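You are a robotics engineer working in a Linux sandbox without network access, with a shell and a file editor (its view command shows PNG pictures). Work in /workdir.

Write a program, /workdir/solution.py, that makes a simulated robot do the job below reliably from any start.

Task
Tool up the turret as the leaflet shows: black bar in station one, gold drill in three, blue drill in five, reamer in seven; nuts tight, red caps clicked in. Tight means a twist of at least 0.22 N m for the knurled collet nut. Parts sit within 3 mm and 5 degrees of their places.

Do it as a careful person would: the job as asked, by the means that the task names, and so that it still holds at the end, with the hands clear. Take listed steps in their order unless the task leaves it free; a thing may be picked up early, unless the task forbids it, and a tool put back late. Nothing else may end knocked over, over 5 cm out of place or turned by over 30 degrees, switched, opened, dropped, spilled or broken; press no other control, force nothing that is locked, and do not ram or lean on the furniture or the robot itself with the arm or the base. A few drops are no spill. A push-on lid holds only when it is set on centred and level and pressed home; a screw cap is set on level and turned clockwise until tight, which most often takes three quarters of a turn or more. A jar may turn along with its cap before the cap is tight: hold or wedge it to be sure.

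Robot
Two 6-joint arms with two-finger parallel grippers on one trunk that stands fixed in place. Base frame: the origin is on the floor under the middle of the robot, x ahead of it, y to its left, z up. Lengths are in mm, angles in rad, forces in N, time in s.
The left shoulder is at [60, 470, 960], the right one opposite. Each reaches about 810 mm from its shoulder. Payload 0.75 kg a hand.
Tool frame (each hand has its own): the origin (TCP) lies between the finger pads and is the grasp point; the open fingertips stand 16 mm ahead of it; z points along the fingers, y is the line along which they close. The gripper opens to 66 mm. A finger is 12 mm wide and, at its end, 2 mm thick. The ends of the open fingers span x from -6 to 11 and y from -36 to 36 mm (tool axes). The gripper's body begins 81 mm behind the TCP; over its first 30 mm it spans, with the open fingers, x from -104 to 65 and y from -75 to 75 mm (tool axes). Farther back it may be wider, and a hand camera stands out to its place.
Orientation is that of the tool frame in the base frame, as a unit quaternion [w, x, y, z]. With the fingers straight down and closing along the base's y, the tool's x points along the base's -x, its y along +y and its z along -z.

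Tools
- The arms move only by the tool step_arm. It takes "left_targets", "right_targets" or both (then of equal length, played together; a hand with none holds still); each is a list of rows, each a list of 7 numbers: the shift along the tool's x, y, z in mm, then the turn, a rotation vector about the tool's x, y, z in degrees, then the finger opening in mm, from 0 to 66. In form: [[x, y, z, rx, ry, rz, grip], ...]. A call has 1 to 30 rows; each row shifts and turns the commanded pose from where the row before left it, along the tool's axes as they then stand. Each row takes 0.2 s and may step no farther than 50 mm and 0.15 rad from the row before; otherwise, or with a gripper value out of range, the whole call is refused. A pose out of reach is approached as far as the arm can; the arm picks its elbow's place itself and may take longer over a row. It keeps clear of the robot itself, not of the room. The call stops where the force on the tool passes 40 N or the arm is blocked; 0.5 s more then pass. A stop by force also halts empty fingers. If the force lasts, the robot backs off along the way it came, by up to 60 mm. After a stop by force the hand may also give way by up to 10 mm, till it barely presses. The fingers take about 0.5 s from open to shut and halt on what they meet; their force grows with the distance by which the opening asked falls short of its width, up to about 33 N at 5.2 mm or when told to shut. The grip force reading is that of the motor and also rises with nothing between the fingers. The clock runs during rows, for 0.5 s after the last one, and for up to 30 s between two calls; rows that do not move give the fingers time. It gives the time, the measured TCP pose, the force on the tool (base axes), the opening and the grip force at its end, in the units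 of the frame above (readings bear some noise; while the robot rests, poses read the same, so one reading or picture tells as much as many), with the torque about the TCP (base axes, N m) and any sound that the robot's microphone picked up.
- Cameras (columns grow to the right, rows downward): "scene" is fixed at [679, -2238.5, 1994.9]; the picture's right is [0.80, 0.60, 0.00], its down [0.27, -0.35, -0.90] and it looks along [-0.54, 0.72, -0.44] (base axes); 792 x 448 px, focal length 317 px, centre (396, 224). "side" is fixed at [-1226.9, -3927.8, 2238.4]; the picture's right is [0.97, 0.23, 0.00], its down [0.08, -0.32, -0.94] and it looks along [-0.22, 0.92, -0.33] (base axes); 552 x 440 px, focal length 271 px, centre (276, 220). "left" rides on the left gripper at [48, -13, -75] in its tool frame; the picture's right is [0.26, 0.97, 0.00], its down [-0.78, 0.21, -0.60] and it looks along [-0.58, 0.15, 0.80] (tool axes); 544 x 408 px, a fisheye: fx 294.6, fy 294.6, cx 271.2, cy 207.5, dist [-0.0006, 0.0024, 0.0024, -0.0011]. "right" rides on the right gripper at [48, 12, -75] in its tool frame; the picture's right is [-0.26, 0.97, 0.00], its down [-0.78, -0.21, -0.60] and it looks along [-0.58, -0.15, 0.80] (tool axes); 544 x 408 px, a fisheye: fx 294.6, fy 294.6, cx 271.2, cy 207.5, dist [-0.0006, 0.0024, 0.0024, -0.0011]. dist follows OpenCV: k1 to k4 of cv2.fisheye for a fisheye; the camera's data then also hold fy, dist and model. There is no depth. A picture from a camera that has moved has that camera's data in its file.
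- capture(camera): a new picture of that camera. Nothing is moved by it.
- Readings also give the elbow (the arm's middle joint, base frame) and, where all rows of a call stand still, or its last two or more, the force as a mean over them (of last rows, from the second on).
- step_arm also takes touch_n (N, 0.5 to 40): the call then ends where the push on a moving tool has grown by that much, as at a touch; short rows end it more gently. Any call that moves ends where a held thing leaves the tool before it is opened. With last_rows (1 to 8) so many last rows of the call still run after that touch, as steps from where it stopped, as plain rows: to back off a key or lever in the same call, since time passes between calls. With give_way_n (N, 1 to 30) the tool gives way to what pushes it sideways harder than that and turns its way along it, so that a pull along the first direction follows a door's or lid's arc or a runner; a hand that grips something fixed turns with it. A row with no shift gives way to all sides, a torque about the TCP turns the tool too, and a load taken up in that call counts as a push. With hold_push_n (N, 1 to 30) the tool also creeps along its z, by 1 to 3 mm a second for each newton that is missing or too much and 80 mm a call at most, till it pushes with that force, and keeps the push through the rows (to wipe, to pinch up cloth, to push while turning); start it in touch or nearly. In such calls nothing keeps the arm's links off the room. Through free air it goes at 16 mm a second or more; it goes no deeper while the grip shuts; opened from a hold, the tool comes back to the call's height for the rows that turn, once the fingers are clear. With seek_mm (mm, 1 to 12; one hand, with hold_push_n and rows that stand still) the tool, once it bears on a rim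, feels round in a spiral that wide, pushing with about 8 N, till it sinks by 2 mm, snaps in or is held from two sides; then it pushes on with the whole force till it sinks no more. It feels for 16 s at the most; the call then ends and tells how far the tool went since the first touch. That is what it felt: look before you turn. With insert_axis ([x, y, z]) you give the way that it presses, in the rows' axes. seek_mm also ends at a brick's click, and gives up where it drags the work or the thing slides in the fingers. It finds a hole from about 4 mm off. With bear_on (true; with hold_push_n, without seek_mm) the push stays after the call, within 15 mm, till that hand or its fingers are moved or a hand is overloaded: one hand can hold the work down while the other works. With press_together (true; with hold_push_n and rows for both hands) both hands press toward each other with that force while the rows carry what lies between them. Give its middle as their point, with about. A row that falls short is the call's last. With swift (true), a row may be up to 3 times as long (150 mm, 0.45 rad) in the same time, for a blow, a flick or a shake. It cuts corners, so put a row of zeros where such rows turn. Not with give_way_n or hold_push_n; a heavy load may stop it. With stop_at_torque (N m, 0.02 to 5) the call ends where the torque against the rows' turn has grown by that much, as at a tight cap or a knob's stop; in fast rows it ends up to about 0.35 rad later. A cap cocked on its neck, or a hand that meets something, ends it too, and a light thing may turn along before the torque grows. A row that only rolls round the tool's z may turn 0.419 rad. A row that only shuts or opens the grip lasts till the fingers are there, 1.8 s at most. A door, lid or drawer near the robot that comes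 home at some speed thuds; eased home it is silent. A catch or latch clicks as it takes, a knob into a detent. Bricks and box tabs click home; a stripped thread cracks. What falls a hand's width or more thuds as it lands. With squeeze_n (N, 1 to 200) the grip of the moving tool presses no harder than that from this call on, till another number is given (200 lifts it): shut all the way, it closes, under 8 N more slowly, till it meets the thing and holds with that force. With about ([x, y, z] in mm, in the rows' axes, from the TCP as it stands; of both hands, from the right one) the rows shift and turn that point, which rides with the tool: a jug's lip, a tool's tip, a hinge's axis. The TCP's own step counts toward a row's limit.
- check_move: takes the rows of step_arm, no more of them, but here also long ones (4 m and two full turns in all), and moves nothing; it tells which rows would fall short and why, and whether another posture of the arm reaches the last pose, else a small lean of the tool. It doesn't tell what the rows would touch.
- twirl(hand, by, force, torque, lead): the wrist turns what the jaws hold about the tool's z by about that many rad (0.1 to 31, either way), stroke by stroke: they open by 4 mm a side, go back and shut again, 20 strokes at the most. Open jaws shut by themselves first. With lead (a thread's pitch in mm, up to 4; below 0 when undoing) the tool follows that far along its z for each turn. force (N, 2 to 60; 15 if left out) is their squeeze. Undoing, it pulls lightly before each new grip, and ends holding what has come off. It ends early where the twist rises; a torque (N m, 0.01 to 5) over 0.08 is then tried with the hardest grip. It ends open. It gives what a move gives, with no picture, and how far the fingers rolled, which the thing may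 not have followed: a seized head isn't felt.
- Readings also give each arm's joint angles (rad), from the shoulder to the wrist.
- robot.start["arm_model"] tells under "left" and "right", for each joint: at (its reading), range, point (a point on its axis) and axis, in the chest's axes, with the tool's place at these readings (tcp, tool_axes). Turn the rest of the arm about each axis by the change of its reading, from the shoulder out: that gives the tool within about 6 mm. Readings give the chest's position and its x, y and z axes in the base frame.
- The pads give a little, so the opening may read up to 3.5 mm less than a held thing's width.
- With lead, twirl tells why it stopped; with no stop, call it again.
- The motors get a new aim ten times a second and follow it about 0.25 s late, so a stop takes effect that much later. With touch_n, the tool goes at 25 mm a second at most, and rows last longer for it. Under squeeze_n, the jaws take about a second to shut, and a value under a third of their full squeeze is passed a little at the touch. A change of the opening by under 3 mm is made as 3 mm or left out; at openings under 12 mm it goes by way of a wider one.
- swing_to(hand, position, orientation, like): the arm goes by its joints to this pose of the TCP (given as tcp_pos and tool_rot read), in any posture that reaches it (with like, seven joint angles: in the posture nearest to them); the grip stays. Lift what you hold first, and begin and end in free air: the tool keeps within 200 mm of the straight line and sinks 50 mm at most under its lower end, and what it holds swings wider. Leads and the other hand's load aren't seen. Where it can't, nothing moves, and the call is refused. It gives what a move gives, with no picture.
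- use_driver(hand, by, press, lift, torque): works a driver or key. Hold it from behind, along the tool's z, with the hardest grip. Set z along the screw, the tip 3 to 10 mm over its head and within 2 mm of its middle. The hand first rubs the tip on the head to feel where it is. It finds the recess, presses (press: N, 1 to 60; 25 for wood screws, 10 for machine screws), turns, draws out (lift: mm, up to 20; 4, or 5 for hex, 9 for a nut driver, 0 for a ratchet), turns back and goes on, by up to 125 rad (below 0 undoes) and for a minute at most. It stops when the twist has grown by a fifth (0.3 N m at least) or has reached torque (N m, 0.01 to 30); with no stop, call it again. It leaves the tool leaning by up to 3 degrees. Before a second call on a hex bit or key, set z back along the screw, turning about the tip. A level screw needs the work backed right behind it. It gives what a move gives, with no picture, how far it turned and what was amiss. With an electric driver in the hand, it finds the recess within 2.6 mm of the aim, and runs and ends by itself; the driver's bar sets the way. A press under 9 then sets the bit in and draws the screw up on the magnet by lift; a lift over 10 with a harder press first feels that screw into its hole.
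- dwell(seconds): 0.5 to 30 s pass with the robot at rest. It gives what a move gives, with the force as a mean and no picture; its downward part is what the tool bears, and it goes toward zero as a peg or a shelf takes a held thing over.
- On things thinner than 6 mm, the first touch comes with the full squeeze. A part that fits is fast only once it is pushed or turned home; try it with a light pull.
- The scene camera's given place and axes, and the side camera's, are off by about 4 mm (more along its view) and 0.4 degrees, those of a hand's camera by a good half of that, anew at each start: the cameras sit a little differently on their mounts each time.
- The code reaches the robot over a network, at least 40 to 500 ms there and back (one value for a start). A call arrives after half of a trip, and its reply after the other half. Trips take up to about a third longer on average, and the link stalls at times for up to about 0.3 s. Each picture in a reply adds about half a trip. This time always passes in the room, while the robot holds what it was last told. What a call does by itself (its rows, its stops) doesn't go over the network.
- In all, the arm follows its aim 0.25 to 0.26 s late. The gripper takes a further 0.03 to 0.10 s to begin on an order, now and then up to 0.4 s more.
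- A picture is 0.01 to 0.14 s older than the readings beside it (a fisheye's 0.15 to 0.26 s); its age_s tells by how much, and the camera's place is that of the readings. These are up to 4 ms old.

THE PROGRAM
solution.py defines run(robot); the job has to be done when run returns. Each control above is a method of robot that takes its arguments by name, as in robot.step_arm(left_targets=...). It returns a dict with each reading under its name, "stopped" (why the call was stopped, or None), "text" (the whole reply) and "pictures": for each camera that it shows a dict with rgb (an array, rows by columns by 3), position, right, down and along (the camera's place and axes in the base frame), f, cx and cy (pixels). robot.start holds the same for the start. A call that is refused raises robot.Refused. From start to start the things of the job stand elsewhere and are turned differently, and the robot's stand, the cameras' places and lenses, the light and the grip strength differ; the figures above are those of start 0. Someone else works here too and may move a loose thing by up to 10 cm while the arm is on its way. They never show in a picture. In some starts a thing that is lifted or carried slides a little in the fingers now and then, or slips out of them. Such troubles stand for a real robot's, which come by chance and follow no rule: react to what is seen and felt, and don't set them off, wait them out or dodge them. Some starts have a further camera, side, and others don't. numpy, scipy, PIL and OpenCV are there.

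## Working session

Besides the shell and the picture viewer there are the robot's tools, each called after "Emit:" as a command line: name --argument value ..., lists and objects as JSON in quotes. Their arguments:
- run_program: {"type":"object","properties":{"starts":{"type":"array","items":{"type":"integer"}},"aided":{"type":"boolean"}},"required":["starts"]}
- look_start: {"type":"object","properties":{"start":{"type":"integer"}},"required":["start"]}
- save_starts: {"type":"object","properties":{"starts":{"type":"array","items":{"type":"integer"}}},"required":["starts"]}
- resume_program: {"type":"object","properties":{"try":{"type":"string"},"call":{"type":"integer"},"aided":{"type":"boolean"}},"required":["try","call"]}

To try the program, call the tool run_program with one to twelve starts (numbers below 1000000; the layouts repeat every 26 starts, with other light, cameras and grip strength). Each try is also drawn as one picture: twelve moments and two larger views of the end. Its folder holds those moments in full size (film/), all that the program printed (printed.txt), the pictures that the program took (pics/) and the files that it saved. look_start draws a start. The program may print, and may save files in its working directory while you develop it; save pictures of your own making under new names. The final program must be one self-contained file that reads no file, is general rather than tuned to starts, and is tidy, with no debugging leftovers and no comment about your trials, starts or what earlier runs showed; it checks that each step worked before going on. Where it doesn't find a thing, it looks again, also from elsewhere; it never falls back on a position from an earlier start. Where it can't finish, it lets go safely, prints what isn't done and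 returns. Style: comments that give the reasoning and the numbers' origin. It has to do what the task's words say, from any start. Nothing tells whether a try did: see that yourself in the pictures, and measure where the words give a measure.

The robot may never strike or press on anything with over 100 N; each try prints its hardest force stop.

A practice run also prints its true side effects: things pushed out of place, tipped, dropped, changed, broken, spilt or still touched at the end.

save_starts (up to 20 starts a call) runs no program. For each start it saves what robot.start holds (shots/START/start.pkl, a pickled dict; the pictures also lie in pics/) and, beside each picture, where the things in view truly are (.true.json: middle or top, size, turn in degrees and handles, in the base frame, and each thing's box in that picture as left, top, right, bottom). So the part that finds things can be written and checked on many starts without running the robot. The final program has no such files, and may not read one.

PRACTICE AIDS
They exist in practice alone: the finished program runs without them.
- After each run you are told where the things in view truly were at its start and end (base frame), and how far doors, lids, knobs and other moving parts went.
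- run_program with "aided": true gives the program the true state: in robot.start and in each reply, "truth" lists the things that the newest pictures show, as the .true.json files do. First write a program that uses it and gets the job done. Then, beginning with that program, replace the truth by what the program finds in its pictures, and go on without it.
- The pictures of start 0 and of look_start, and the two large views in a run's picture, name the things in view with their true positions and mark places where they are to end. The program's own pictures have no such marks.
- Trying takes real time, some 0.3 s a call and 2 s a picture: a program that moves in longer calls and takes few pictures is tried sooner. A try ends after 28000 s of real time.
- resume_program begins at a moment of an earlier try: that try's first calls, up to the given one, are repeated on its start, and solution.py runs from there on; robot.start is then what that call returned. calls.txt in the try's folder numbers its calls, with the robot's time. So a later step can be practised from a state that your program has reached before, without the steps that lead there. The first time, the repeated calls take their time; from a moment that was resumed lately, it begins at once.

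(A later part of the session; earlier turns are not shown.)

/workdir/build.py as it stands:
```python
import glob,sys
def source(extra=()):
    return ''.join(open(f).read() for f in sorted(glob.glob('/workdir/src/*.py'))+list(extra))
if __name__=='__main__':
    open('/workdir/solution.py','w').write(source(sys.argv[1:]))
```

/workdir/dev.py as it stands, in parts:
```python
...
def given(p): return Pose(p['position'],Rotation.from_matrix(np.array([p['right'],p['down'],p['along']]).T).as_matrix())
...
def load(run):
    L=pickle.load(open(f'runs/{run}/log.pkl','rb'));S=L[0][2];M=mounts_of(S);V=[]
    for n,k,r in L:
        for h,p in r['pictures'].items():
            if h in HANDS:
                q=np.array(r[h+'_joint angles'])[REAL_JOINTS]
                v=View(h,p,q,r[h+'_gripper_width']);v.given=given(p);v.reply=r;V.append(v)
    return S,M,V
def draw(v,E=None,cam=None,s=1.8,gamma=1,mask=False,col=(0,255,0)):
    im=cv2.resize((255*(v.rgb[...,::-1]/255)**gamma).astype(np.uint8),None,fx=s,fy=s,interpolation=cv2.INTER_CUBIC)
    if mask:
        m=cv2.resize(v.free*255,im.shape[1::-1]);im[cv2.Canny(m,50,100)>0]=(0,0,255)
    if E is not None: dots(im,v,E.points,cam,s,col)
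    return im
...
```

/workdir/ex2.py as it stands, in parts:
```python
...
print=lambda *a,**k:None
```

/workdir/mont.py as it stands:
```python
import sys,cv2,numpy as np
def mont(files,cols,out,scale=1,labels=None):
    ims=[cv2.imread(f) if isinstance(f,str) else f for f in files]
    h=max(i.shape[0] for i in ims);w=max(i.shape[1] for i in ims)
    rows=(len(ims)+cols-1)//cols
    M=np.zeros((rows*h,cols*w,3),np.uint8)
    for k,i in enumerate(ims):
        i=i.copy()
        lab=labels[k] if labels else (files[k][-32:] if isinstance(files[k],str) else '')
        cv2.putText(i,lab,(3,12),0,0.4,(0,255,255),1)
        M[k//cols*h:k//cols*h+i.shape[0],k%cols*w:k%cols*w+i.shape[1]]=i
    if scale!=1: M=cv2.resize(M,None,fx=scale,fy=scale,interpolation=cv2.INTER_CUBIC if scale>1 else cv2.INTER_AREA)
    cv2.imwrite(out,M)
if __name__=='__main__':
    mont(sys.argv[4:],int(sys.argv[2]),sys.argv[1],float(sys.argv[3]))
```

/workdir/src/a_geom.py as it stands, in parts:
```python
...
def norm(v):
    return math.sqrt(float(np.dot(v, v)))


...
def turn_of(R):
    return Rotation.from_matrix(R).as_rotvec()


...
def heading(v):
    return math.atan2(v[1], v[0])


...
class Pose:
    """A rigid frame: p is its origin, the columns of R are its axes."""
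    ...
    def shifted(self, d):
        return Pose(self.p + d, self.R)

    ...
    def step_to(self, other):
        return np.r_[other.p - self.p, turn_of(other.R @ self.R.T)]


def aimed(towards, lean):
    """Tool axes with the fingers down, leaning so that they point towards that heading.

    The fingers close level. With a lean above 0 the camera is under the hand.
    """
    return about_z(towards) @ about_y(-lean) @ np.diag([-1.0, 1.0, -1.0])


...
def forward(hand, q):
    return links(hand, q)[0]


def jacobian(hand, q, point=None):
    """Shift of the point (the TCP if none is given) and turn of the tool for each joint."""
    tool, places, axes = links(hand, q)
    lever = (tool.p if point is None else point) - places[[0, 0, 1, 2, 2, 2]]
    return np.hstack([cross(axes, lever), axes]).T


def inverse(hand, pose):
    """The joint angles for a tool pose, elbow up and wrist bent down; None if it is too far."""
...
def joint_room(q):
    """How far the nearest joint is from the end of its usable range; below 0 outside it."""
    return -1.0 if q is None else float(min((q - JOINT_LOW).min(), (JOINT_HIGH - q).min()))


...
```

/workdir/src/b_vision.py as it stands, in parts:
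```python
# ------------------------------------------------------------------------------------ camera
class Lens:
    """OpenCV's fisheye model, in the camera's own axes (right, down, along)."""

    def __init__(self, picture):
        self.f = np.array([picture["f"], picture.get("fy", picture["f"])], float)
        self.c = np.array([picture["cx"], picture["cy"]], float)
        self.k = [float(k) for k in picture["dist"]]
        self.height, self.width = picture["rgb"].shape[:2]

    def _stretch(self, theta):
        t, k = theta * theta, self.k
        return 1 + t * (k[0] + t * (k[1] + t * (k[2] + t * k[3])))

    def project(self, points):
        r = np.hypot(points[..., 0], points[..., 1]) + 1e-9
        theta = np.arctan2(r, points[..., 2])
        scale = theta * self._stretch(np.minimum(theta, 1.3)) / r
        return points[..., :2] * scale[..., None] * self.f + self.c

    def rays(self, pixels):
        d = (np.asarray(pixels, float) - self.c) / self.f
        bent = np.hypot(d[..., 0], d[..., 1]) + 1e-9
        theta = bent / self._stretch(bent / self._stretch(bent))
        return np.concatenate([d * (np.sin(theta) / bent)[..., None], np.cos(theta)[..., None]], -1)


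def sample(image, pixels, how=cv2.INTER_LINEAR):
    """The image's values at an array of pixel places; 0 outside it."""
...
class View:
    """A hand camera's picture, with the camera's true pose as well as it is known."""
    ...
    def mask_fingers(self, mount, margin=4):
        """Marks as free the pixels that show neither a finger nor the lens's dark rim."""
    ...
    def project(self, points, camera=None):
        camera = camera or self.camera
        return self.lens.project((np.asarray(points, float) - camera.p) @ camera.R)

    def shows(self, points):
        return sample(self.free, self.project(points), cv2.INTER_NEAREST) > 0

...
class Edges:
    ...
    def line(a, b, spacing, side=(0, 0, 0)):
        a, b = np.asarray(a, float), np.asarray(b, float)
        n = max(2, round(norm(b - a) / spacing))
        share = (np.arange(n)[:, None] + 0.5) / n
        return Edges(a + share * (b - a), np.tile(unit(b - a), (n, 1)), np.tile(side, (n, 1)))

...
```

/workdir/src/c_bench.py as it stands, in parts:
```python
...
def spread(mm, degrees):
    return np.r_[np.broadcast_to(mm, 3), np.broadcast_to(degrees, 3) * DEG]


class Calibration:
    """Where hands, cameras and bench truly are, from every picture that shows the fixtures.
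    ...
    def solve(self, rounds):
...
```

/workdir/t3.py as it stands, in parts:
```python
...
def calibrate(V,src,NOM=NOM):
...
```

```bash
cd /workdir && python3 - <<'E'
from dev import *
for s in range(26):
    S=pickle.load(open(f'shots/{s}/start.pkl','rb'))
    print(s,*[np.round(S[h+'_tcp_pos']).astype(int) for h in HANDS],*[np.array(S[h+'_joint angles'])[REAL_JOINTS] for h in HANDS])
E
cat runs/007_start0/calls.txt | head -5; python3 - <<'E'
import pickle
L=pickle.load(open('/workdir/runs/007_start0/log.pkl','rb'))
print(L[3][2]['text']);print({k:v for k,v in L[4][2]['pictures']['right'].items() if k!='rgb'})
E
```

```text
0 [336 109 998] [ 311 -168 1091] [0.92 0.35 1.29 0.   1.51 0.92] [0.87 0.14 1.3  0.   1.73 0.87]
1 [ 437  315 1014] [349 -39 973] [0.39 0.18 1.49 0.   1.49 0.39] [0.98 0.62 0.93 0.   1.61 0.97]
2 [ 339  100 1008] [ 349 -229 1074] [0.93 0.39 1.21 0.   1.57 0.92] [0.69 0.07 1.44 0.   1.66 0.69]
3 [ 342  292 1010] [ 346  -67 1035] [ 0.56 -0.06  1.8   0.    1.41  0.56] [0.95 0.53 0.89 0.   1.75 0.94]
4 [ 260  129 1098] [ 332 -120 1048] [1.04 0.15 1.25 0.   1.76 1.04] [0.91 0.31 1.19 0.   1.66 0.9 ]
5 [ 406  288 1007] [ 346  -62 1036] [0.48 0.13 1.58 0.   1.45 0.48] [0.96 0.55 0.85 0.   1.76 0.95]
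6 [ 261  125 1097] [ 259 -128 1080] [1.04 0.16 1.24 0.   1.76 1.04] [1.04 0.14 1.33 0.   1.69 1.04]
7 [ 344  238 1073] [ 339  -97 1044] [0.68 0.04 1.48 0.   1.64 0.68] [0.93 0.4  1.07 0.   1.7  0.92]
8 [ 315  360 1000] [ 288   -4 1052] [ 0.41 -0.23  2.02  0.    1.37  0.41] [1.12 0.72 0.49 0.   1.96 1.11]
9 [ 340  317 1041] [ 349  -37 1001] [ 0.5  -0.12  1.77 -0.    1.51  0.5 ] [0.98 0.64 0.81 0.   1.71 0.97]
10 [ 305  180 1091] [ 351 -684  967] [0.87 0.09 1.36 0.   1.72 0.87] [-0.63  0.07  1.8  -0.    1.3  -0.63]
11 [ 313  165 1089] [ 284  -48 1040] [0.88 0.15 1.29 0.   1.73 0.87] [1.08 0.45 1.   0.   1.71 1.08]
12 [348  57 997] [ 390 -228 1026] [0.96 0.55 0.97 0.   1.64 0.96] [0.63 0.19 1.44 0.   1.53 0.63]
13 [ 313  166 1091] [ 269 -107 1084] [0.88 0.15 1.28 0.   1.74 0.87] [1.05 0.23 1.19 0.   1.74 1.04]
14 [ 312  166 1040] [ 319 -152 1027] [0.88 0.14 1.46 0.   1.56 0.87] [0.89 0.19 1.44 0.   1.53 0.88]
15 [ 432  362 1058] [ 287  -28 1054] [0.28 0.11 1.44 0.   1.61 0.28] [1.1  0.56 0.77 0.   1.83 1.09]
16 [ 296  195 1096] [ 329 -128 1051] [0.86 0.03 1.41 0.   1.72 0.86] [0.9  0.28 1.23 0.   1.65 0.9 ]
17 [ 329  128 1022] [ 366 -199 1017] [0.9  0.28 1.32 0.   1.56 0.9 ] [0.72 0.19 1.47 0.   1.5  0.72]
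18 [ 314  162 1066] [ 386 -155  974] [0.88 0.15 1.36 0.   1.65 0.87] [0.77 0.36 1.36 0.   1.44 0.76]
19 [370 280 999] [ 348  -51 1009] [0.55 0.04 1.72 0.   1.4  0.55] [0.97 0.58 0.88 0.   1.7  0.96]
20 [ 261  125 1078] [ 372 -188 1003] [1.04 0.15 1.32 0.   1.69 1.04] [0.73 0.23 1.46 0.   1.48 0.73]
21 [ 369  195 1002] [ 269 -108 1072] [0.73 0.21 1.49 0.   1.46 0.72] [1.05 0.22 1.24 0.   1.7  1.04]
22 [ 340   94 1000] [ 390 -147  975] [0.93 0.41 1.2  0.   1.55 0.92] [0.78 0.39 1.32 0.   1.46 0.77]
23 [ 326  138 1010] [ 334 -113 1029] [0.9  0.25 1.41 0.   1.5  0.89] [0.92 0.33 1.23 0.   1.61 0.91]
24 [ 321  148 1050] [ 333 -118 1034] [0.89 0.2  1.34 0.   1.62 0.89] [0.91 0.32 1.23 0.   1.62 0.91]
25 [ 274   94 1061] [ 387 -224 1018] [1.05 0.27 1.2  0.   1.69 1.05] [0.65 0.19 1.47 0.   1.51 0.64]
1 2.8 s step_arm
2 5.8 s step_arm
3 9.5 s step_arm
4 10.0 s capture
5 15.2 s step_arm
time: 9.5
left_tcp_pos: [279.5, 477.9, 1017.8]
left_tool_rot: [-0.002, 0.001, 1.0, -0.01]
left_contact_force: [4.8, -1.7, 1.2]
left_mean force: [5.15, -1.54, 1.64]
left_moment: [0.06, -0.1, 0.12]
left_gripper_width: 66.0
left_grip_force: 0.1
left_joint angles: [-0.052, -0.45, 0.0, 2.15, 0.019, 1.447, -0.058]
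left_elbow: [-16.8, 466.0, 1256.0]
right_tcp_pos: [285.1, -62.8, 959.8]
right_tool_rot: [0.149, 0.488, 0.845, 0.159]
right_contact_force: [-2.2, -10.7, -2.0]
right_mean force: [-2.56, -9.12, -1.66]
right_moment: [0.1, 0.06, 0.13]
right_gripper_width: 66.0
right_grip_force: 0.1
right_joint angles: [1.211, 0.225, 0.0, 1.679, -0.412, 0.997, 2.442]
right_elbow: [104.2, -353.0, 1239.0]
right joints allow a turn about the tool's z of: [0.524, -5.411]
chest position: [0.1, 0.0, 960.0]
chest axes: [[1.0, 0.0, 0.0], [0.0, 1.0, 0.0], [0.0, 0.0, 1.0]]
{'position': array([ 240.3,  -24.6, 1028.3]), 'right': array([0.8743, 0.235 , 0.4249]), 'down': array([-0.0293, -0.848 ,  0.5293]), 'along': array([ 0.4847, -0.4752, -0.7344]), 'f': 294.6, 'cx': 271.2, 'cy': 207.5, 'fy': 294.6, 'dist': array([-0.0006,  0.0024,  0.0024, -0.0011]), 'model': 'fisheye', 'age_s': 0.222}
```

```bash
cd /workdir && cat > src/d_rig.py <<'E'


# ----------------------------------------------------------------------------- driving the arms
class Trouble(Exception):
    """A step did not come out as it should."""


# Friction holds each joint until its command is this far ahead of it (read off the joints' lag
# in either direction, and taken a little low, since too much would make the arm overshoot).
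SLACK = np.array([2.6, 6.5, 5.0, 0.5, 1.5, 4.5]) * 1e-3
OPEN = 66.0


def frame(position, axes):
    return Pose(position, Rotation.from_matrix(np.array(axes, float).T).as_matrix())


def picture_pose(picture):
    return frame(picture["position"], [picture[name] for name in ("right", "down", "along")])


def refined(hand, q, pose):
    """Joint readings, sharpened by a reading of the tool's pose; both are rounded."""
    J = jacobian(hand, q) / spread(0.2, 0.06)[:, None]
    miss = forward(hand, q).step_to(pose) / spread(0.2, 0.06)
    return q + np.linalg.solve(J.T @ J + np.eye(6) / (0.15 * DEG) ** 2, J.T @ miss)


class Arm:
    def __init__(self, hand):
        self.hand = hand
        self.way = np.zeros(6)  # the direction in which each joint last went
        self.grip = OPEN
        self.load = None
        self.q = self.opening = self.force = None

    def read(self, reply):
        w, *xyz = reply[f"{self.hand}_tool_rot"]
        pose = Pose(reply[f"{self.hand}_tcp_pos"], Rotation.from_quat([*xyz, w]).as_matrix())
        self.q = refined(self.hand, np.array(reply[f"{self.hand}_joint angles"])[REAL_JOINTS], pose)
        self.opening = reply[f"{self.hand}_gripper_width"]
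        self.force = np.array(reply[f"{self.hand}_contact_force"])

    def row(self, shift=(0, 0, 0), rotation=(0, 0, 0)):
        return [float(v) for v in (*shift, *np.degrees(rotation), self.grip)]

    def rows(self, path, step=40.0, swing=0.13):
        """The rows that lead the joints from where they are along the path.

        Each joint's command leads by its slack, so that it sets off at once when it turns back.
        """
        rows, q = [], self.q
        command = forward(self.hand, q + self.way * SLACK)
        for goal in path:
            self.way = np.where(np.abs(goal - q) > 0.6e-3, np.sign(goal - q), self.way)
            count = 1
            while True:
                poses = [command] + [forward(self.hand, q + (goal - q) * k / count + self.way * SLACK)
                                     for k in range(1, count + 1)]
                moves = [a.inv() @ b for a, b in zip(poses, poses[1:])]
                size = max(max(norm(m.p) / step, norm(turn_of(m.R)) / swing) for m in moves)
                if size <= 1:
                    break
                count = max(count + 1, math.ceil(count * min(size, 6)))
            rows += [self.row(m.p, turn_of(m.R)) for m in moves]
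            command, q = poses[-1], goal
        return rows


class Rig:
    """The robot's controls, in true poses."""

    def __init__(self, robot):
        self.robot = robot
        self.arms = {hand: Arm(hand) for hand in HANDS}
        self.reply = None
        self.read(robot.start)
        self.calibration = Calibration(MOUNTS)

    def read(self, reply):
        self.reply = reply
        for arm in self.arms.values():
            arm.read(reply)
        return reply

    def tool(self, hand):
        return self.calibration.tool(hand, self.arms[hand].q)

    def send(self, hand, rows, **options):
        """Plays rows; returns why they stopped early, or None."""
        for first in range(0, len(rows), 30):
            reply = self.read(self.robot.step_arm(**{f"{hand}_targets": rows[first:first + 30]}, **options))
            if reply["stopped"]:
                return reply["stopped"]
        return None

    def follow(self, hand, path, step=40.0, rest=0, **options):
        arm = self.arms[hand]
        return self.send(hand, arm.rows(path, step) + [arm.row()] * rest, **options)

    def picture(self, hand):
        picture = self.robot.capture(camera=hand)["pictures"][hand]
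        arm = self.arms[hand]
        # The picture's own pose is the finest reading of the arm that there is.
        arm.q = refined(hand, arm.q, picture_pose(picture) @ MOUNTS[hand].inv())
        return View(hand, picture, arm.q, arm.opening)
E
python3 - <<'E'
f='/workdir/src/b_vision.py';s=open(f).read()
s=s.replace('''class Lens:''','''# Where each camera is meant to sit on its hand: the figures of the robot's description, with one
# more digit from the pictures' own data.
MOUNTS = {hand: Pose([47.75, 12.65 * s, -74.5], Rotation.from_matrix(np.array(
    [[-0.2567 * s, 0.9665, 0], [-0.7751, -0.2060 * s, -0.5972], [-0.5773, -0.1532 * s, 0.8020]]).T).as_matrix())
    for hand, s in MIRROR.items()}


class Lens:''')
open(f,'w').write(s)
E
cat > xlog.py <<'E'


import pickle
np.set_printoptions(precision=2,suppress=True,linewidth=200)
LOGF=open('log.txt','w')
def log(*a): print(*a,file=LOGF,flush=True)
class Spy:
    def __init__(s,robot): s._r=robot; s.start=robot.start; s.Refused=robot.Refused; s.calls=[('start',{},robot.start)]
    def __getattr__(s,name):
        def f(**k):
            r=getattr(s._r,name)(**k); s.calls.append((name,k,r)); return r
        return f
    def save(s): pickle.dump(s.calls,open('log.pkl','wb'))
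E
cat > ex3.py <<'E'
def run(robot):
    robot=Spy(robot);rig=Rig(robot);rng=np.random.default_rng(0)
    for h in HANDS: rig.follow(h,[inverse(h,Pose([250,-400*MIRROR[h],1050],aimed(0,0)))])
    for h in HANDS:
        arm=rig.arms[h];n=0
        while n<10:
            p=np.array([rng.uniform(300,620),-MIRROR[h]*rng.uniform(-50,250),rng.uniform(930,960)])
            R=aimed(heading(p-SHOULDER[h])+rng.uniform(-.5,.5),rng.uniform(0,.7))
            P=Pose(p,R);q=inverse(h,P)
            if joint_room(q)<0 or joint_room(inverse(h,P.shifted(UP*50)))<0: continue
            n+=1
            rig.follow(h,[inverse(h,P.shifted(UP*50)),q],rest=0)
            log(h,n,p,'elbow %.2f'%q[2])
            if n<4:
                a=forward(h,arm.q)
                for d in (.5,.5,1,2):
                    rig.read(robot.dwell(seconds=d));log('   dwell',forward(h,arm.q).p-a.p)
                v=rig.picture(h);log('   pic',forward(h,arm.q).p-a.p)
            for i in range(4):
                log('  ',forward(h,arm.q).p-P.p,(arm.q-q)*1e3)
                rig.follow(h,[q],rest=1)
            for k in range(2):
                P=P.shifted(np.r_[rng.normal(0,1.5,2),-8]);q=inverse(h,P)
                rig.follow(h,[q],rest=1);log('  d',forward(h,arm.q).p-P.p,(arm.q-q)*1e3)
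        rig.follow(h,[inverse(h,Pose([250,-400*MIRROR[h],1050],aimed(0,0)))])
    robot.save()
E
python3 build.py xlog.py ex3.py
```

```text
(no output)
```

Emit:
run_program --starts '[0]'

```text
start 0: the program ran to its end; ended at 284 s after 174 calls; force stops 0; side effects: none; picture: runs/009_start0/film.png
truly, at the start (base frame, mm): boring holder middle [600.0, 212.0, 775.0], turned -49.0 degrees; reducing sleeve middle [688.0, -347.0, 759.0], turned 176.0 degrees; boring holder middle [310.0, 165.0, 775.0], turned 46.0 degrees; reducing sleeve middle [286.0, -203.0, 759.0], turned -85.0 degrees; collet holder middle [322.0, 278.0, 778.0], turned 54.0 degrees; spring collet middle [284.0, -406.0, 759.0], turned -131.0 degrees; collet holder middle [572.0, 109.0, 785.0], turned 149.0 degrees; spring collet middle [279.0, -319.0, 759.0], turned -157.0 degrees; twist drill middle [505.0, -272.0, 801.0], turned -90.0 degrees; boring bar middle [505.0, -327.0, 794.0], turned -90.0 degrees; reamer middle [505.0, -382.0, 796.0], turned -90.0 degrees; short spot drill middle [505.0, -437.0, 785.0], turned -90.0 degrees; knurled collet nut middle [279.0, -115.0, 753.0], turned 59.0 degrees; knurled collet nut middle [276.0, -12.0, 753.0], turned 45.0 degrees; blanking cap middle [590.0, -180.0, 754.0], turned -126.0 degrees; blanking cap middle [572.0, -239.0, 754.0], turned 8.0 degrees
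truly, at the end (base frame, mm): boring holder middle [600.0, 212.0, 775.0], turned -49.0 degrees; reducing sleeve middle [688.0, -347.0, 759.0], turned 176.0 degrees; boring holder middle [310.0, 165.0, 775.0], turned 46.0 degrees; reducing sleeve middle [286.0, -203.0, 759.0], turned -85.0 degrees; collet holder middle [322.0, 278.0, 778.0], turned 54.0 degrees; spring collet middle [284.0, -406.0, 759.0], turned -131.0 degrees; collet holder middle [572.0, 109.0, 785.0], turned 149.0 degrees; spring collet middle [279.0, -319.0, 759.0], turned -157.0 degrees; twist drill middle [505.0, -272.0, 801.0], turned -90.0 degrees; boring bar middle [505.0, -327.0, 794.0], turned -90.0 degrees; reamer middle [505.0, -382.0, 796.0], turned -90.0 degrees; short spot drill middle [505.0, -437.0, 785.0], turned -90.0 degrees; knurled collet nut middle [279.0, -115.0, 753.0], turned 59.0 degrees; knurled collet nut middle [276.0, -12.0, 753.0], turned 45.0 degrees; blanking cap middle [553.0, -493.0, 754.0], turned -125.0 degrees; blanking cap middle [572.0, -239.0, 754.0], turned 8.0 degrees
```

```bash
cd /workdir && head -75 runs/009_start0/log.txt; tail -28 runs/009_start0/log.txt
```

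```text
left 1 [503.83  30.94 931.23] elbow 1.07
   dwell [-0.26  0.04 -0.97]
   dwell [-0.34  0.02 -1.35]
   dwell [-0.47  0.27 -1.68]
   dwell [-0.7   0.14 -2.58]
   pic [-1.07  0.72 -2.97]
   [ 2.3   4.1  -9.51] [-6.48 16.29 -4.32 -6.57  8.61  1.57]
   [ 1.17  1.46 -8.94] [-1.84 16.96 -6.11 -6.29  4.88  2.73]
   [ 0.17 -1.09  2.71] [ 0.5  -2.24 -2.79  3.1  -0.78 -2.69]
   [-1.54  0.41  0.85] [ 0.52 -1.69 -1.73 -0.73 10.37  0.42]
  d [-1.35 -2.12  3.99] [ 3.6  -5.51 -1.2   1.8  -0.09 -2.94]
  d [-0.35  0.32  2.09] [-0.75 -7.62  9.16  5.39 -6.94 -6.99]
left 2 [435.26 -41.5  933.73] elbow 0.89
   dwell [-0.12  0.28 -1.06]
   dwell [-0.18  0.45 -1.49]
   dwell [-0.04  0.43 -1.81]
   dwell [-0.03  0.79 -2.79]
   pic [-0.38  1.15 -2.79]
   [-0.43 -0.81  4.29] [  3.59   1.28 -16.49  -7.48  16.26   7.62]
   [ 1.61  0.15 -0.44] [-0.12  2.2  -1.44 -7.94 -3.07  6.  ]
   [ 0.24  0.63 -1.62] [-3.11  2.59 -0.96  8.3   2.46 -8.19]
   [ 1.3   0.75 -1.34] [-3.22  2.14  0.15  3.06 -1.5   2.11]
  d [ 0.01 -0.95  1.89] [ 2.48  0.22 -5.52 -5.98  2.31  2.86]
  d [ 0.25  0.01 -0.9 ] [-0.83 -0.4   4.24  1.5  -5.85 -2.21]
left 3 [519.37 145.14 950.65] elbow 0.83
   dwell [ 0.09 -0.1   0.31]
   dwell [ 0.01 -0.02  0.51]
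   dwell [ 0.04 -0.07  0.69]
   dwell [-0.08  0.05  1.07]
   pic [-0.3   0.56  0.9 ]
   [-0.88  1.77 -8.72] [-5.4   9.84 10.29 10.47 -2.05  0.39]
   [ 0.09 -0.08 -1.36] [-1.95  3.87 -2.61  5.6   1.76 -2.2 ]
   [ 0.53 -0.92  1.25] [ 3.36 -1.16 -1.72 -7.27 -3.13  2.91]
   [-1.4  -0.98 -1.52] [ 2.81 -2.21  9.01  0.12 -5.83  2.82]
  d [1.39 0.06 0.64] [ -1.5   -4.87   7.35  -0.   -12.57  -1.51]
  d [0.19 0.76 4.79] [-1.3  -5.06 -6.61 -0.02  8.89 -3.65]
left 4 [584.64 230.21 940.73] elbow 0.98
   [ 0.37  0.59 -4.42] [-3.71 11.12 -6.61  7.62  5.67 -1.77]
   [-0.46 -0.46 -4.09] [ 1.12  2.33  9.21 -0.25 -9.42  2.54]
   [-1.35 -0.22 -2.22] [ 1.38  2.23  2.37 -0.09  2.95 -3.23]
   [ 1.12 -1.33  3.57] [  1.06   1.52 -13.85   0.67   7.1   -4.07]
  d [-1.32 -0.19  5.79] [  0.56 -12.07   2.88   2.12   4.02   4.98]
  d [0.93 0.42 0.97] [-1.64  1.75 -6.27  0.98  3.57 -5.39]
left 5 [372.69 136.96 932.52] elbow 1.95
   [0.05 2.12 0.23] [  3.72  -6.62  13.82 -36.53  -9.26  32.81]
   [-1.69  0.51 -2.31] [ 2.38  1.47  4.62 -0.38  0.22 -5.22]
   [1.09 0.33 0.14] [-3.01  1.58 -3.42  4.51  2.37 -3.43]
   [1.57 0.01 0.71] [-3.02  0.46 -1.88 -0.55 -2.87  5.41]
  d [-0.16 -0.07 -0.19] [ 1.63  0.33  0.76 -5.92 -0.07  2.89]
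  d [-0.86 -0.89  1.08] [ 0.52 -3.31  1.15  7.88 -3.44 -5.38]
left 6 [348.09  85.1  953.89] elbow 1.33
   [ 1.84 -0.13  0.17] [ -1.58   8.46 -14.34  -3.25  11.88  -1.58]
   [-0.05  0.7  -6.25] [-0.94  8.42  7.49  0.39 -7.06 -0.4 ]
   [-1.03  1.09 -0.6 ] [-0.08 -0.76  3.14  1.02  3.48 -0.52]
   [ 0.04 -0.83  0.31] [ 1.13 -1.84  2.04 -0.41 -5.99  2.15]
  d [1.3  0.07 4.15] [-2.51 -5.88 -4.41  0.62  2.48 -2.94]
  d [-0.47 -0.28  0.41] [ 1.53 -1.75  1.49 -1.03 -1.51 -4.17]
left 7 [395.58 151.6  935.99] elbow 1.66
   [-2.96 -0.84 -0.15] [ 4.81 -4.41  6.77  2.88 -2.05  6.96]
   [-0.45 -0.19 -1.88] [ 2.69  4.64 -0.73 -4.55  1.95  3.99]
   [ 0.34 -0.09 -1.59] [-0.34  4.32 -1.2  -0.22 -0.28 -0.92]
   [ 0.54  0.34 -1.48] [-2.58  3.77 -1.05  3.39  0.03 -1.18]
  d [ 1.25 -0.07  2.92] [-2.21 -3.76 -4.02  1.15  1.88 -0.77]
  d [-1.47 -0.88  1.83] [ 2.67 -8.64  7.7   1.88 -8.48  0.96]
left 8 [605.47  99.97 942.76] elbow 1.07
   [-0.13 -0.36 -1.85] [ -0.33   7.59 -12.13   7.14  14.69 -10.38]
   [ 0.34 -0.45 -4.66] [ 0.16  8.02 -0.26 -0.25 -4.14  2.24]
   [-0.05  0.72 -6.42] [-0.16  7.8   4.42 -4.28 -4.    2.88]
   [-0.17  1.25 -0.95] [-0.08  1.75 -3.13 -5.03  9.77  3.29]
  d [ 0.05 -2.1   0.95] [  0.71  -1.33   3.35   7.46 -12.91   0.04]
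  d [-2.2  -2.25  0.69] [ 5.17 -2.76  2.61 -2.23  0.54  1.44]
left 9 [469.38 185.74 942.44] elbow 1.73
   [1.14 3.68 7.89] [ -7.67 -22.52  11.69  -1.29 -11.09  -4.75]
   [-0.17  0.53 -1.32] [-1.84  2.55 -1.08  5.7   3.52 -2.31]
   [ 0.28 -0.55 -0.54] [-0.61  2.79 -2.85  4.76  0.9   1.24]
right 7 [548.22 -42.66 938.1 ] elbow 0.98
   [-0.85 -0.    8.29] [  3.35 -14.45   0.24 -12.29   3.82   1.86]
   [-0.74  1.06 -1.59] [ 2.53  0.51  4.73 -0.53 -6.8  -2.06]
   [-1.03 -0.01 -1.96] [ 0.05  4.69 -5.01  1.09 10.29  0.25]
   [ 1.27 -0.56 -1.46] [-2.73  4.31 -2.78  3.86 -0.27  1.66]
  d [ 0.74 -0.43 -1.29] [  0.87   3.93  -5.04 -10.22   2.87   8.7 ]
  d [-2.36  0.86  7.55] [  1.63 -14.59   4.06   5.58   5.73  -5.44]
right 8 [ 358.47 -214.03  954.37] elbow 2.26
   [-0.41  2.48  0.98] [  3.45  -1.52   5.63  29.9  -16.46 -33.46]
   [-1.4  -0.82 -2.59] [ 0.31  1.14  6.8   3.59 -3.03 -3.77]
   [ 0.47 -1.81 -1.49] [ -0.35   1.31   1.1  -22.23   0.09  27.02]
   [0.01 0.45 0.13] [ -1.07   0.9   -1.08   9.25   1.53 -12.88]
  d [0.02 0.47 1.61] [ 1.75 -2.77 -2.8  -8.12  2.95  8.48]
  d [-0.33 -0.6  -0.31] [-1.18 -0.76  1.07 -0.43  2.09 -1.21]
right 9 [ 345.2  -151.02  951.44] elbow 1.81
   [ 1.7  -2.01 -0.13] [-4.38 -1.28  2.58 -4.62 -1.73  2.14]
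   [-0.77 -0.69 -1.94] [ 1.55  2.29  2.98 -3.    0.84  3.24]
   [ 0.4   0.5  -0.35] [ 1.04  2.88 -2.66 -2.67  0.88 -4.04]
   [-0.49  1.18 -0.13] [ 0.41  1.95 -2.53  5.89  0.53 -0.14]
  d [ 0.64 -0.25  1.99] [-1.88 -5.07  0.85  0.71 -2.23  1.92]
  d [ 0.68 -1.01  1.  ] [-2.65 -3.53  1.69 -0.26 -0.71 -4.71]
right 10 [ 468.33 -107.03  932.67] elbow 1.37
   [-1.71  0.71 -0.87] [2.15 0.66 1.21 2.2  2.78 1.42]
   [ 0.37  0.14 -1.56] [ 1.1   2.46  0.92 -3.75 -4.15 -3.42]
   [-1.9  -0.25 -1.15] [ 1.53  1.27 -0.25 -0.73  8.59 -1.39]
   [1.   1.04 0.33] [-0.16  1.47 -2.09  2.76 -4.61  1.7 ]
  d [0.39 0.17 2.18] [ 0.01 -4.5   1.35 -0.01 -3.38  1.76]
  d [0.42 0.39 0.17] [ 0.26  2.96 -6.17 -1.6   5.29 -6.13]
```

```bash
cd /workdir && cat > ex4.py <<'E'
def run(robot):
    robot=Spy(robot);rig=Rig(robot)
    h='right';arm=rig.arms[h]
    SLACK[:]=0
    rig.follow('left',[inverse('left',Pose([250,400,1050],aimed(0,0)))])
    C=[forward(h,arm.q)]
    def go(qs,rest=0):
        rows=[]
        for q in qs:
            P=forward(h,q);m=C[0].inv()@P;C[0]=P;rows.append(arm.row(m.p,turn_of(m.R)))
        rig.send(h,rows+[arm.row()]*rest)
    def jr(): return np.array(rig.reply[h+'_joint angles'])[REAL_JOINTS]
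    p=np.array([500,-100,930.]);q0=inverse(h,Pose(p,aimed(heading(p-SHOULDER[h]),.4)))
    qa=arm.q
    go([qa+(q0-qa)*k/20 for k in range(1,21)])
    for i in range(8):
        log('t %.1f'%rig.reply['time'],(jr()-q0)*1e3,(arm.q-q0)*1e3);rig.read(robot.dwell(seconds=2))
    for j in range(6):
        log('joint',j)
        for d in (4,8,12,16,20,16,12,8,4,0,-4,-8,-12,-16,-20,-12,0,12,0):
            q=q0.copy();q[j]+=d*1e-3;go([q]);log('%3d'%d,np.round((jr()-q0)*1e3).astype(int),end=' ') if 0 else log('%3d'%d,np.round((jr()-q0)*1e3).astype(int),np.round((arm.q-q0)*1e3).astype(int))
    robot.save()
E
python3 build.py xlog.py ex4.py
```

```text
(no output)
```

Emit:
run_program --starts '[0]'

```text
start 0: the program ran to its end; ended at 167 s after 124 calls; force stops 0; side effects: none; picture: runs/010_start0/film.png
truly, at the start (base frame, mm): boring holder middle [600.0, 212.0, 775.0], turned -49.0 degrees; reducing sleeve middle [688.0, -347.0, 759.0], turned 176.0 degrees; boring holder middle [310.0, 165.0, 775.0], turned 46.0 degrees; reducing sleeve middle [286.0, -203.0, 759.0], turned -85.0 degrees; collet holder middle [322.0, 278.0, 778.0], turned 54.0 degrees; spring collet middle [284.0, -406.0, 759.0], turned -131.0 degrees; collet holder middle [572.0, 109.0, 785.0], turned 149.0 degrees; spring collet middle [279.0, -319.0, 759.0], turned -157.0 degrees; twist drill middle [505.0, -272.0, 801.0], turned -90.0 degrees; boring bar middle [505.0, -327.0, 794.0], turned -90.0 degrees; reamer middle [505.0, -382.0, 796.0], turned -90.0 degrees; short spot drill middle [505.0, -437.0, 785.0], turned -90.0 degrees; knurled collet nut middle [279.0, -115.0, 753.0], turned 59.0 degrees; knurled collet nut middle [276.0, -12.0, 753.0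], turned 45.0 degrees; blanking cap middle [590.0, -180.0, 754.0], turned -126.0 degrees; blanking cap middle [572.0, -239.0, 754.0], turned 8.0 degrees
truly, at the end (base frame, mm): boring holder middle [600.0, 212.0, 775.0], turned -49.0 degrees; reducing sleeve middle [688.0, -347.0, 759.0], turned 176.0 degrees; boring holder middle [310.0, 165.0, 775.0], turned 46.0 degrees; reducing sleeve middle [286.0, -203.0, 759.0], turned -85.0 degrees; collet holder middle [322.0, 278.0, 778.0], turned 54.0 degrees; collet holder middle [572.0, 109.0, 785.0], turned 149.0 degrees; spring collet middle [279.0, -319.0, 759.0], turned -157.0 degrees; twist drill middle [505.0, -272.0, 801.0], turned -90.0 degrees; reamer middle [505.0, -382.0, 796.0], turned -90.0 degrees; short spot drill middle [505.0, -437.0, 785.0], turned -90.0 degrees; knurled collet nut middle [279.0, -115.0, 753.0], turned 59.0 degrees; knurled collet nut middle [276.0, -12.0, 753.0], turned 45.0 degrees; blanking cap middle [590.0, -180.0, 754.0], turned -126.0 degrees; blanking cap middle [572.0, -239.0, 754.0], turned 8.0 degrees; blanking cap middle [336.0, -212.0, 754.0], turned -11.0 degrees; leaflet middle [736.0, -67.0, 873.0], turned -91.0 degrees
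```

```bash
cd /workdir && cat runs/010_start0/log.txt | cut -c1-100 | awk 'NR<9{print;next}{sub(/\] \[.*/,"]");a[(NR-9)%20]=a[(NR-9)%20] sprintf("%-32s",$0)}END{for(i=0;i<20;i++)print a[i]}'
```

```text
t 7.8 [ 2.81 -1.58 -0.29  3.   13.27  2.  ] [ 2.65 -1.5  -1.47  4.16 11.47  2.91]
t 10.7 [ 2.81  0.42 -4.29  3.   11.27 -0.  ] [ 2.26 -0.2  -3.16  5.64  9.63 -0.4 ]
t 13.7 [ 2.81  0.42 -6.29  3.   11.27 -0.  ] [ 2.24  1.07 -5.95  3.89 11.31  2.33]
t 16.6 [ 2.81  2.42 -6.29  3.   11.27 -0.  ] [ 1.43  1.61 -6.67  5.1   9.18  0.69]
t 19.6 [ 0.81  2.42 -7.29  5.   11.27 -0.  ] [ 0.9   2.14 -7.85  5.69  9.62 -0.03]
t 22.5 [ 0.81  2.42 -7.29  5.    9.27 -0.  ] [ 0.44  2.24 -8.12  5.76  9.28 -0.44]
t 25.5 [ 0.81  3.42 -9.29  5.    9.27 -0.  ] [ 0.21  3.06 -9.21  5.79  9.66 -0.63]
t 28.5 [ 0.81  3.42 -9.29  5.    9.27 -0.  ] [ 0.15  2.95 -8.79  5.19  8.04 -0.49]
joint 0                         joint 1                         joint 2                         joint 3                         joint 4                         joint 5                         
  4 [ 1  3 -9  5  9  0]           4 [ 6  5 -7 -3  9  2]           4 [ 3 10 -9  2  6 -2]           4 [ 1 10 -2  2  4 -3]           4 [-1 10 -7  3  6 -2]           4 [  1  10 -11  -2  11   3]   
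  8 [ 1  3 -9  5  9  0]           8 [ 6  7 -7 -3  4  2]           8 [ 3 10 -2  2 -3 -2]           8 [ 1 10 -6  9  9 -3]           8 [-1 10 -7  2  7 -2]           8 [  1  10 -11  -2  11   3]   
 12 [  4   3 -11   3   9   0]    12 [ 6 14 -7 -3  4  2]          12 [ 1 10 -2  2  7 -2]          12 [ 1 10 -7 10  9 -3]          12 [ 1 10 -7  2  7 -2]          12 [  1  10 -11  -2   6   7]   
 16 [  8   3 -11   2   7   0]    16 [ 6 16 -7 -3  6  2]          16 [ 1 10 -2  2  4 -2]          16 [ 1 10 -7 10  9 -2]          16 [ 1 10 -7  2 23 -2]          16 [  1  10 -11  -2   6   7]   
 20 [ 13   5 -11   0   4   0]    20 [ 4 21 -7  2  6  2]          20 [ 1 10  0  2  6 -2]          20 [ 1 10 -7 16  9  0]          20 [ 1 10 -7  2 23 -2]          20 [  1  10 -11   0   9  10]   
 16 [15  5 -9  0  4  0]          16 [ 4 21 -7  2  7  2]          16 [ 1 10  0  2  9 -2]          16 [ 1 10 -7 17  9  0]          16 [ 1 10 -7  2 23 -2]          16 [  1  10 -11   2  11  10]   
 12 [15  5 -9  0  4 -3]          12 [ 4 21 -9  2  6  2]          12 [ 1 10  0  2  2 -2]          12 [ 1 10 -9 19  9  0]          12 [ 1 10 -7  0 23 -2]          12 [  1  10 -11   0   7  10]   
  8 [13  5 -9 -2  2 -3]           8 [ 3 21 -9  2  6  2]           8 [ 1 10  0  2  6 -2]           8 [ 1 10 -9  7  9  0]           8 [ 1 10 -9 -2 14 -2]           8 [  1  10 -11   0   7  10]   
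  4 [10  5 -9 -2  2 -3]           4 [  3  21 -11   2  11   2]     4 [ 1 10 -7  2 14 -2]           4 [ 1 10 -9  7  9  0]           4 [ 1 10 -9 -2 13 -2]           4 [  1  10 -11   0   1   5]   
  0 [ 3  5 -9  5  1 -3]           0 [  3  21 -11   2   9   2]     0 [ 1 10 -9  0  4 -2]           0 [ 1 10 -9  7  7  0]           0 [ 1 10 -9  5  9 -3]           0 [ 1 10 -9  0  1  5]         
 -4 [ 1  5 -9  5 11 -5]          -4 [  3  21 -11   2   1   2]    -4 [ 1 10 -9  0  9 -2]          -4 [ 1 10 -9 -3  7  0]          -4 [ 1 10 -9  2  9 -3]          -4 [ 1 10 -9  2  1  0]         
 -8 [-3  5 -9  3  7 -5]          -8 [  3  19 -11   2   4   2]    -8 [  1  10 -14   5   7  -2]    -8 [ 1 10 -9 -3  7  0]          -8 [ 1 10 -9  0 -5 -3]          -8 [ 1 10 -9  2  1 -7]         
-12 [-6  5 -9  3  2 -5]         -12 [  3  17 -11   0  11   2]   -12 [  1  10 -20   5  14  -3]   -12 [  1  10  -9 -14   4   0]   -12 [ 1 10 -9  0 -3 -3]         -12 [-1 10 -9  3  1 -7]         
-16 [-10   5  -7  -2   1   0]   -16 [  3  14 -11   0  13   2]   -16 [  1  10 -21   3   7  -3]   -16 [  1  10  -9 -14   2   0]   -16 [ 1 10 -9  0 -5 -3]         -16 [ -1  10  -9   3   2 -14]   
-20 [-15   5  -7  -2   1   0]   -20 [  3   3 -11  -2   4   2]   -20 [  1  10 -28   3  14  -3]   -20 [  1  10  -9 -14   2   0]   -20 [  1  10 -11  -2  -5  -3]   -20 [ -1  10  -9   3   2 -14]   
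-12 [-15   5  -7  -3   1   0]   -12 [  3   3 -11   5   4  -2]   -12 [  1  10 -27   3   2  -3]   -12 [  1  10  -9 -14   2   0]   -12 [  1  10 -11  -2  -6  -3]   -12 [ -1  10  -9   3   4 -14]   
  0 [-6  5 -7  0  1  2]           0 [ 3  3 -9  5  1 -2]           0 [  1  10 -11   3   1  -3]     0 [ 1 10 -7  3  6 -2]           0 [  1  10 -11   0   2  -3]     0 [ -1  10  -9   5   7 -12]   
 12 [ 8  5 -7 -2 -1  2]          12 [ 3 10 -9  5  2 -3]          12 [ 1 10  0  3  1 -3]          12 [ 1 10 -9 10  1 -2]          12 [  1  10 -11   0  14  -3]    12 [-1 10 -9  5 -1  0]         
  0 [ 8  5 -7 -3  9  2]           0 [ 3 10 -9  2  7 -2]           0 [ 1 10  0  3  6 -3]           0 [-1 10 -9  3  2 -2]           0 [  1  10 -11   5  13  -3]     0 [-1 10 -9  5 -1  0]         
```

```bash
cd /workdir && cat > t4.py <<'E'
from t3 import *
S,M,V=load('007_start0')
cal,o=calibrate(V,lambda v:inverse(v.hand,v.given@MOUNTS[v.hand].inv()),MOUNTS)
B=cal.bench
P=B([100,520,150])
sc=[(i,v.project(P)) for i,v in enumerate(V) if v.camera is not None and v.shows(P[None])[0]]
print(sc)
pickle.dump([(v.hand,v.reply['pictures'][v.hand],(B.inv()@v.camera).p,(B.inv()@v.camera).R) for v in V[2:]],open('cal0.pkl','wb'))
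def grid(im,s):
    for x in range(0,544,50): cv2.putText(im,str(x),(int(x*s),22),0,.35,(0,255,0));cv2.line(im,(int(x*s),0),(int(x*s),8),(0,255,0))
    for y in range(0,408,50): cv2.putText(im,str(y),(10,int(y*s)+4),0,.35,(0,255,0));cv2.line(im,(0,int(y*s)),(8,int(y*s)),(0,255,0))
    return im
ids=[i for i,_ in sc][:6]
mont([grid(draw(V[i],s=1,gamma=.7),1) for i in ids],3,'v/a.png',1,[str(i-2) for i in ids])
E
python3 t4.py
```

```text
[(3, array([279.37, 226.46])), (4, array([337.01, 249.36])), (8, array([267.21, 307.84])), (9, array([335.98, 300.  ])), (14, array([427.74, 355.83])), (17, array([408.42, 277.52])), (18, array([229.85, 356.63]))]
```

View /workdir/v/a.png

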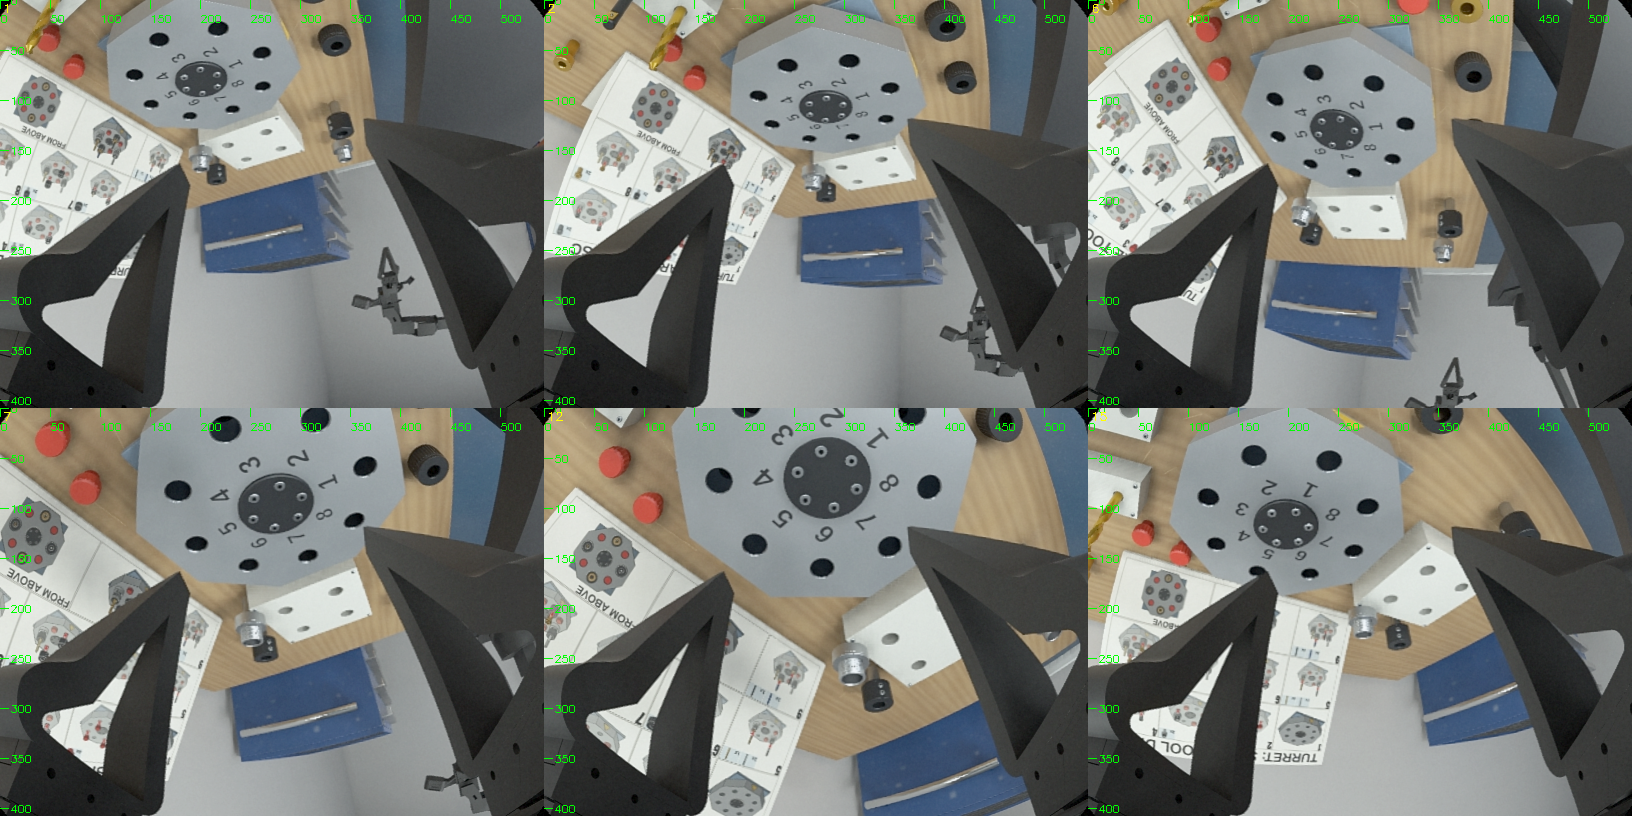

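```bash
cd /workdir && cat > t5.py <<'E'
from dev import *
C=pickle.load(open('cal0.pkl','rb'))
def tri(obs):
    A=np.zeros((3,3));b=np.zeros(3)
    for i,u in obs:
        h,p,c,R=C[i];d=R@Lens(p).rays(np.array(u,float));Q=np.eye(3)-np.outer(d,d);A+=Q;b+=Q@c
    return np.linalg.solve(A,b)
def lev(i,u,z=0):
    h,p,c,R=C[i];d=R@Lens(p).rays(np.array(u,float));return c+d*(z-c[2])/d[2]
print('chest top far',tri([(1,(206,272)),(2,(801-544,281)),(6,(1265-1088,328)),(7,(243,761-408)),(15,(1430-1088,745-408))]))
print('chest top near',tri([(1,(345,256)),(2,(938-544,283)),(6,(1410-1088,357)),(7,(390,730-408))]))
print('table corner near left',lev(1,(373,160)),lev(6,(1474-1088,267)),'far-left',lev(7,(213,692-408)),lev(12,(849-544,760-408)))
print('front edge',lev(6,(1490-1088,100)),lev(7,(452,60)))
# top-down mosaic
xs=np.arange(-300,450,1.5);ys=np.arange(-750,700,1.5)
G=np.stack([*np.meshgrid(xs,ys,indexing='ij'),np.zeros((len(xs),len(ys)))],-1)
st=[]
for h,p,c,R in C:
    v=View(h,p,None,66);v.camera=Pose(c,R);v.mask_fingers(MOUNTS[h],12);u=v.project(G)
    im=sample(v.rgb,u).astype(np.float16);im[sample(v.free,u,cv2.INTER_NEAREST)==0]=np.nan;st.append(im)
m=np.nan_to_num(np.nanmedian(np.array(st),0)).astype(np.uint8)[::-1,::-1,::-1].copy()
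for x in range(-300,450,100): cv2.putText(m,str(x),(2,int((450-x)/1.5)),0,.4,(0,255,0));cv2.line(m,(0,int((450-x)/1.5)),(30,int((450-x)/1.5)),(0,255,0))
for y in range(-700,700,100): cv2.putText(m,str(y),(int((700-y)/1.5),20),0,.4,(0,255,0));cv2.line(m,(int((700-y)/1.5),0),(int((700-y)/1.5),10),(0,255,0))
cv2.imwrite('v/a.png',m)
E
python3 t5.py 2>&1 | grep -v Warn
```

```text
chest top far [474.22 700.35 223.27]
chest top near [  20.38 1251.6   216.06]
table corner near left [-195.64  600.09    0.  ] [-214.18  584.84    0.  ] far-left [478.78 585.     0.  ] [455.9  619.29   0.  ]
front edge [-191.71   16.01    0.  ] [-210.76   97.14    0.  ]
```

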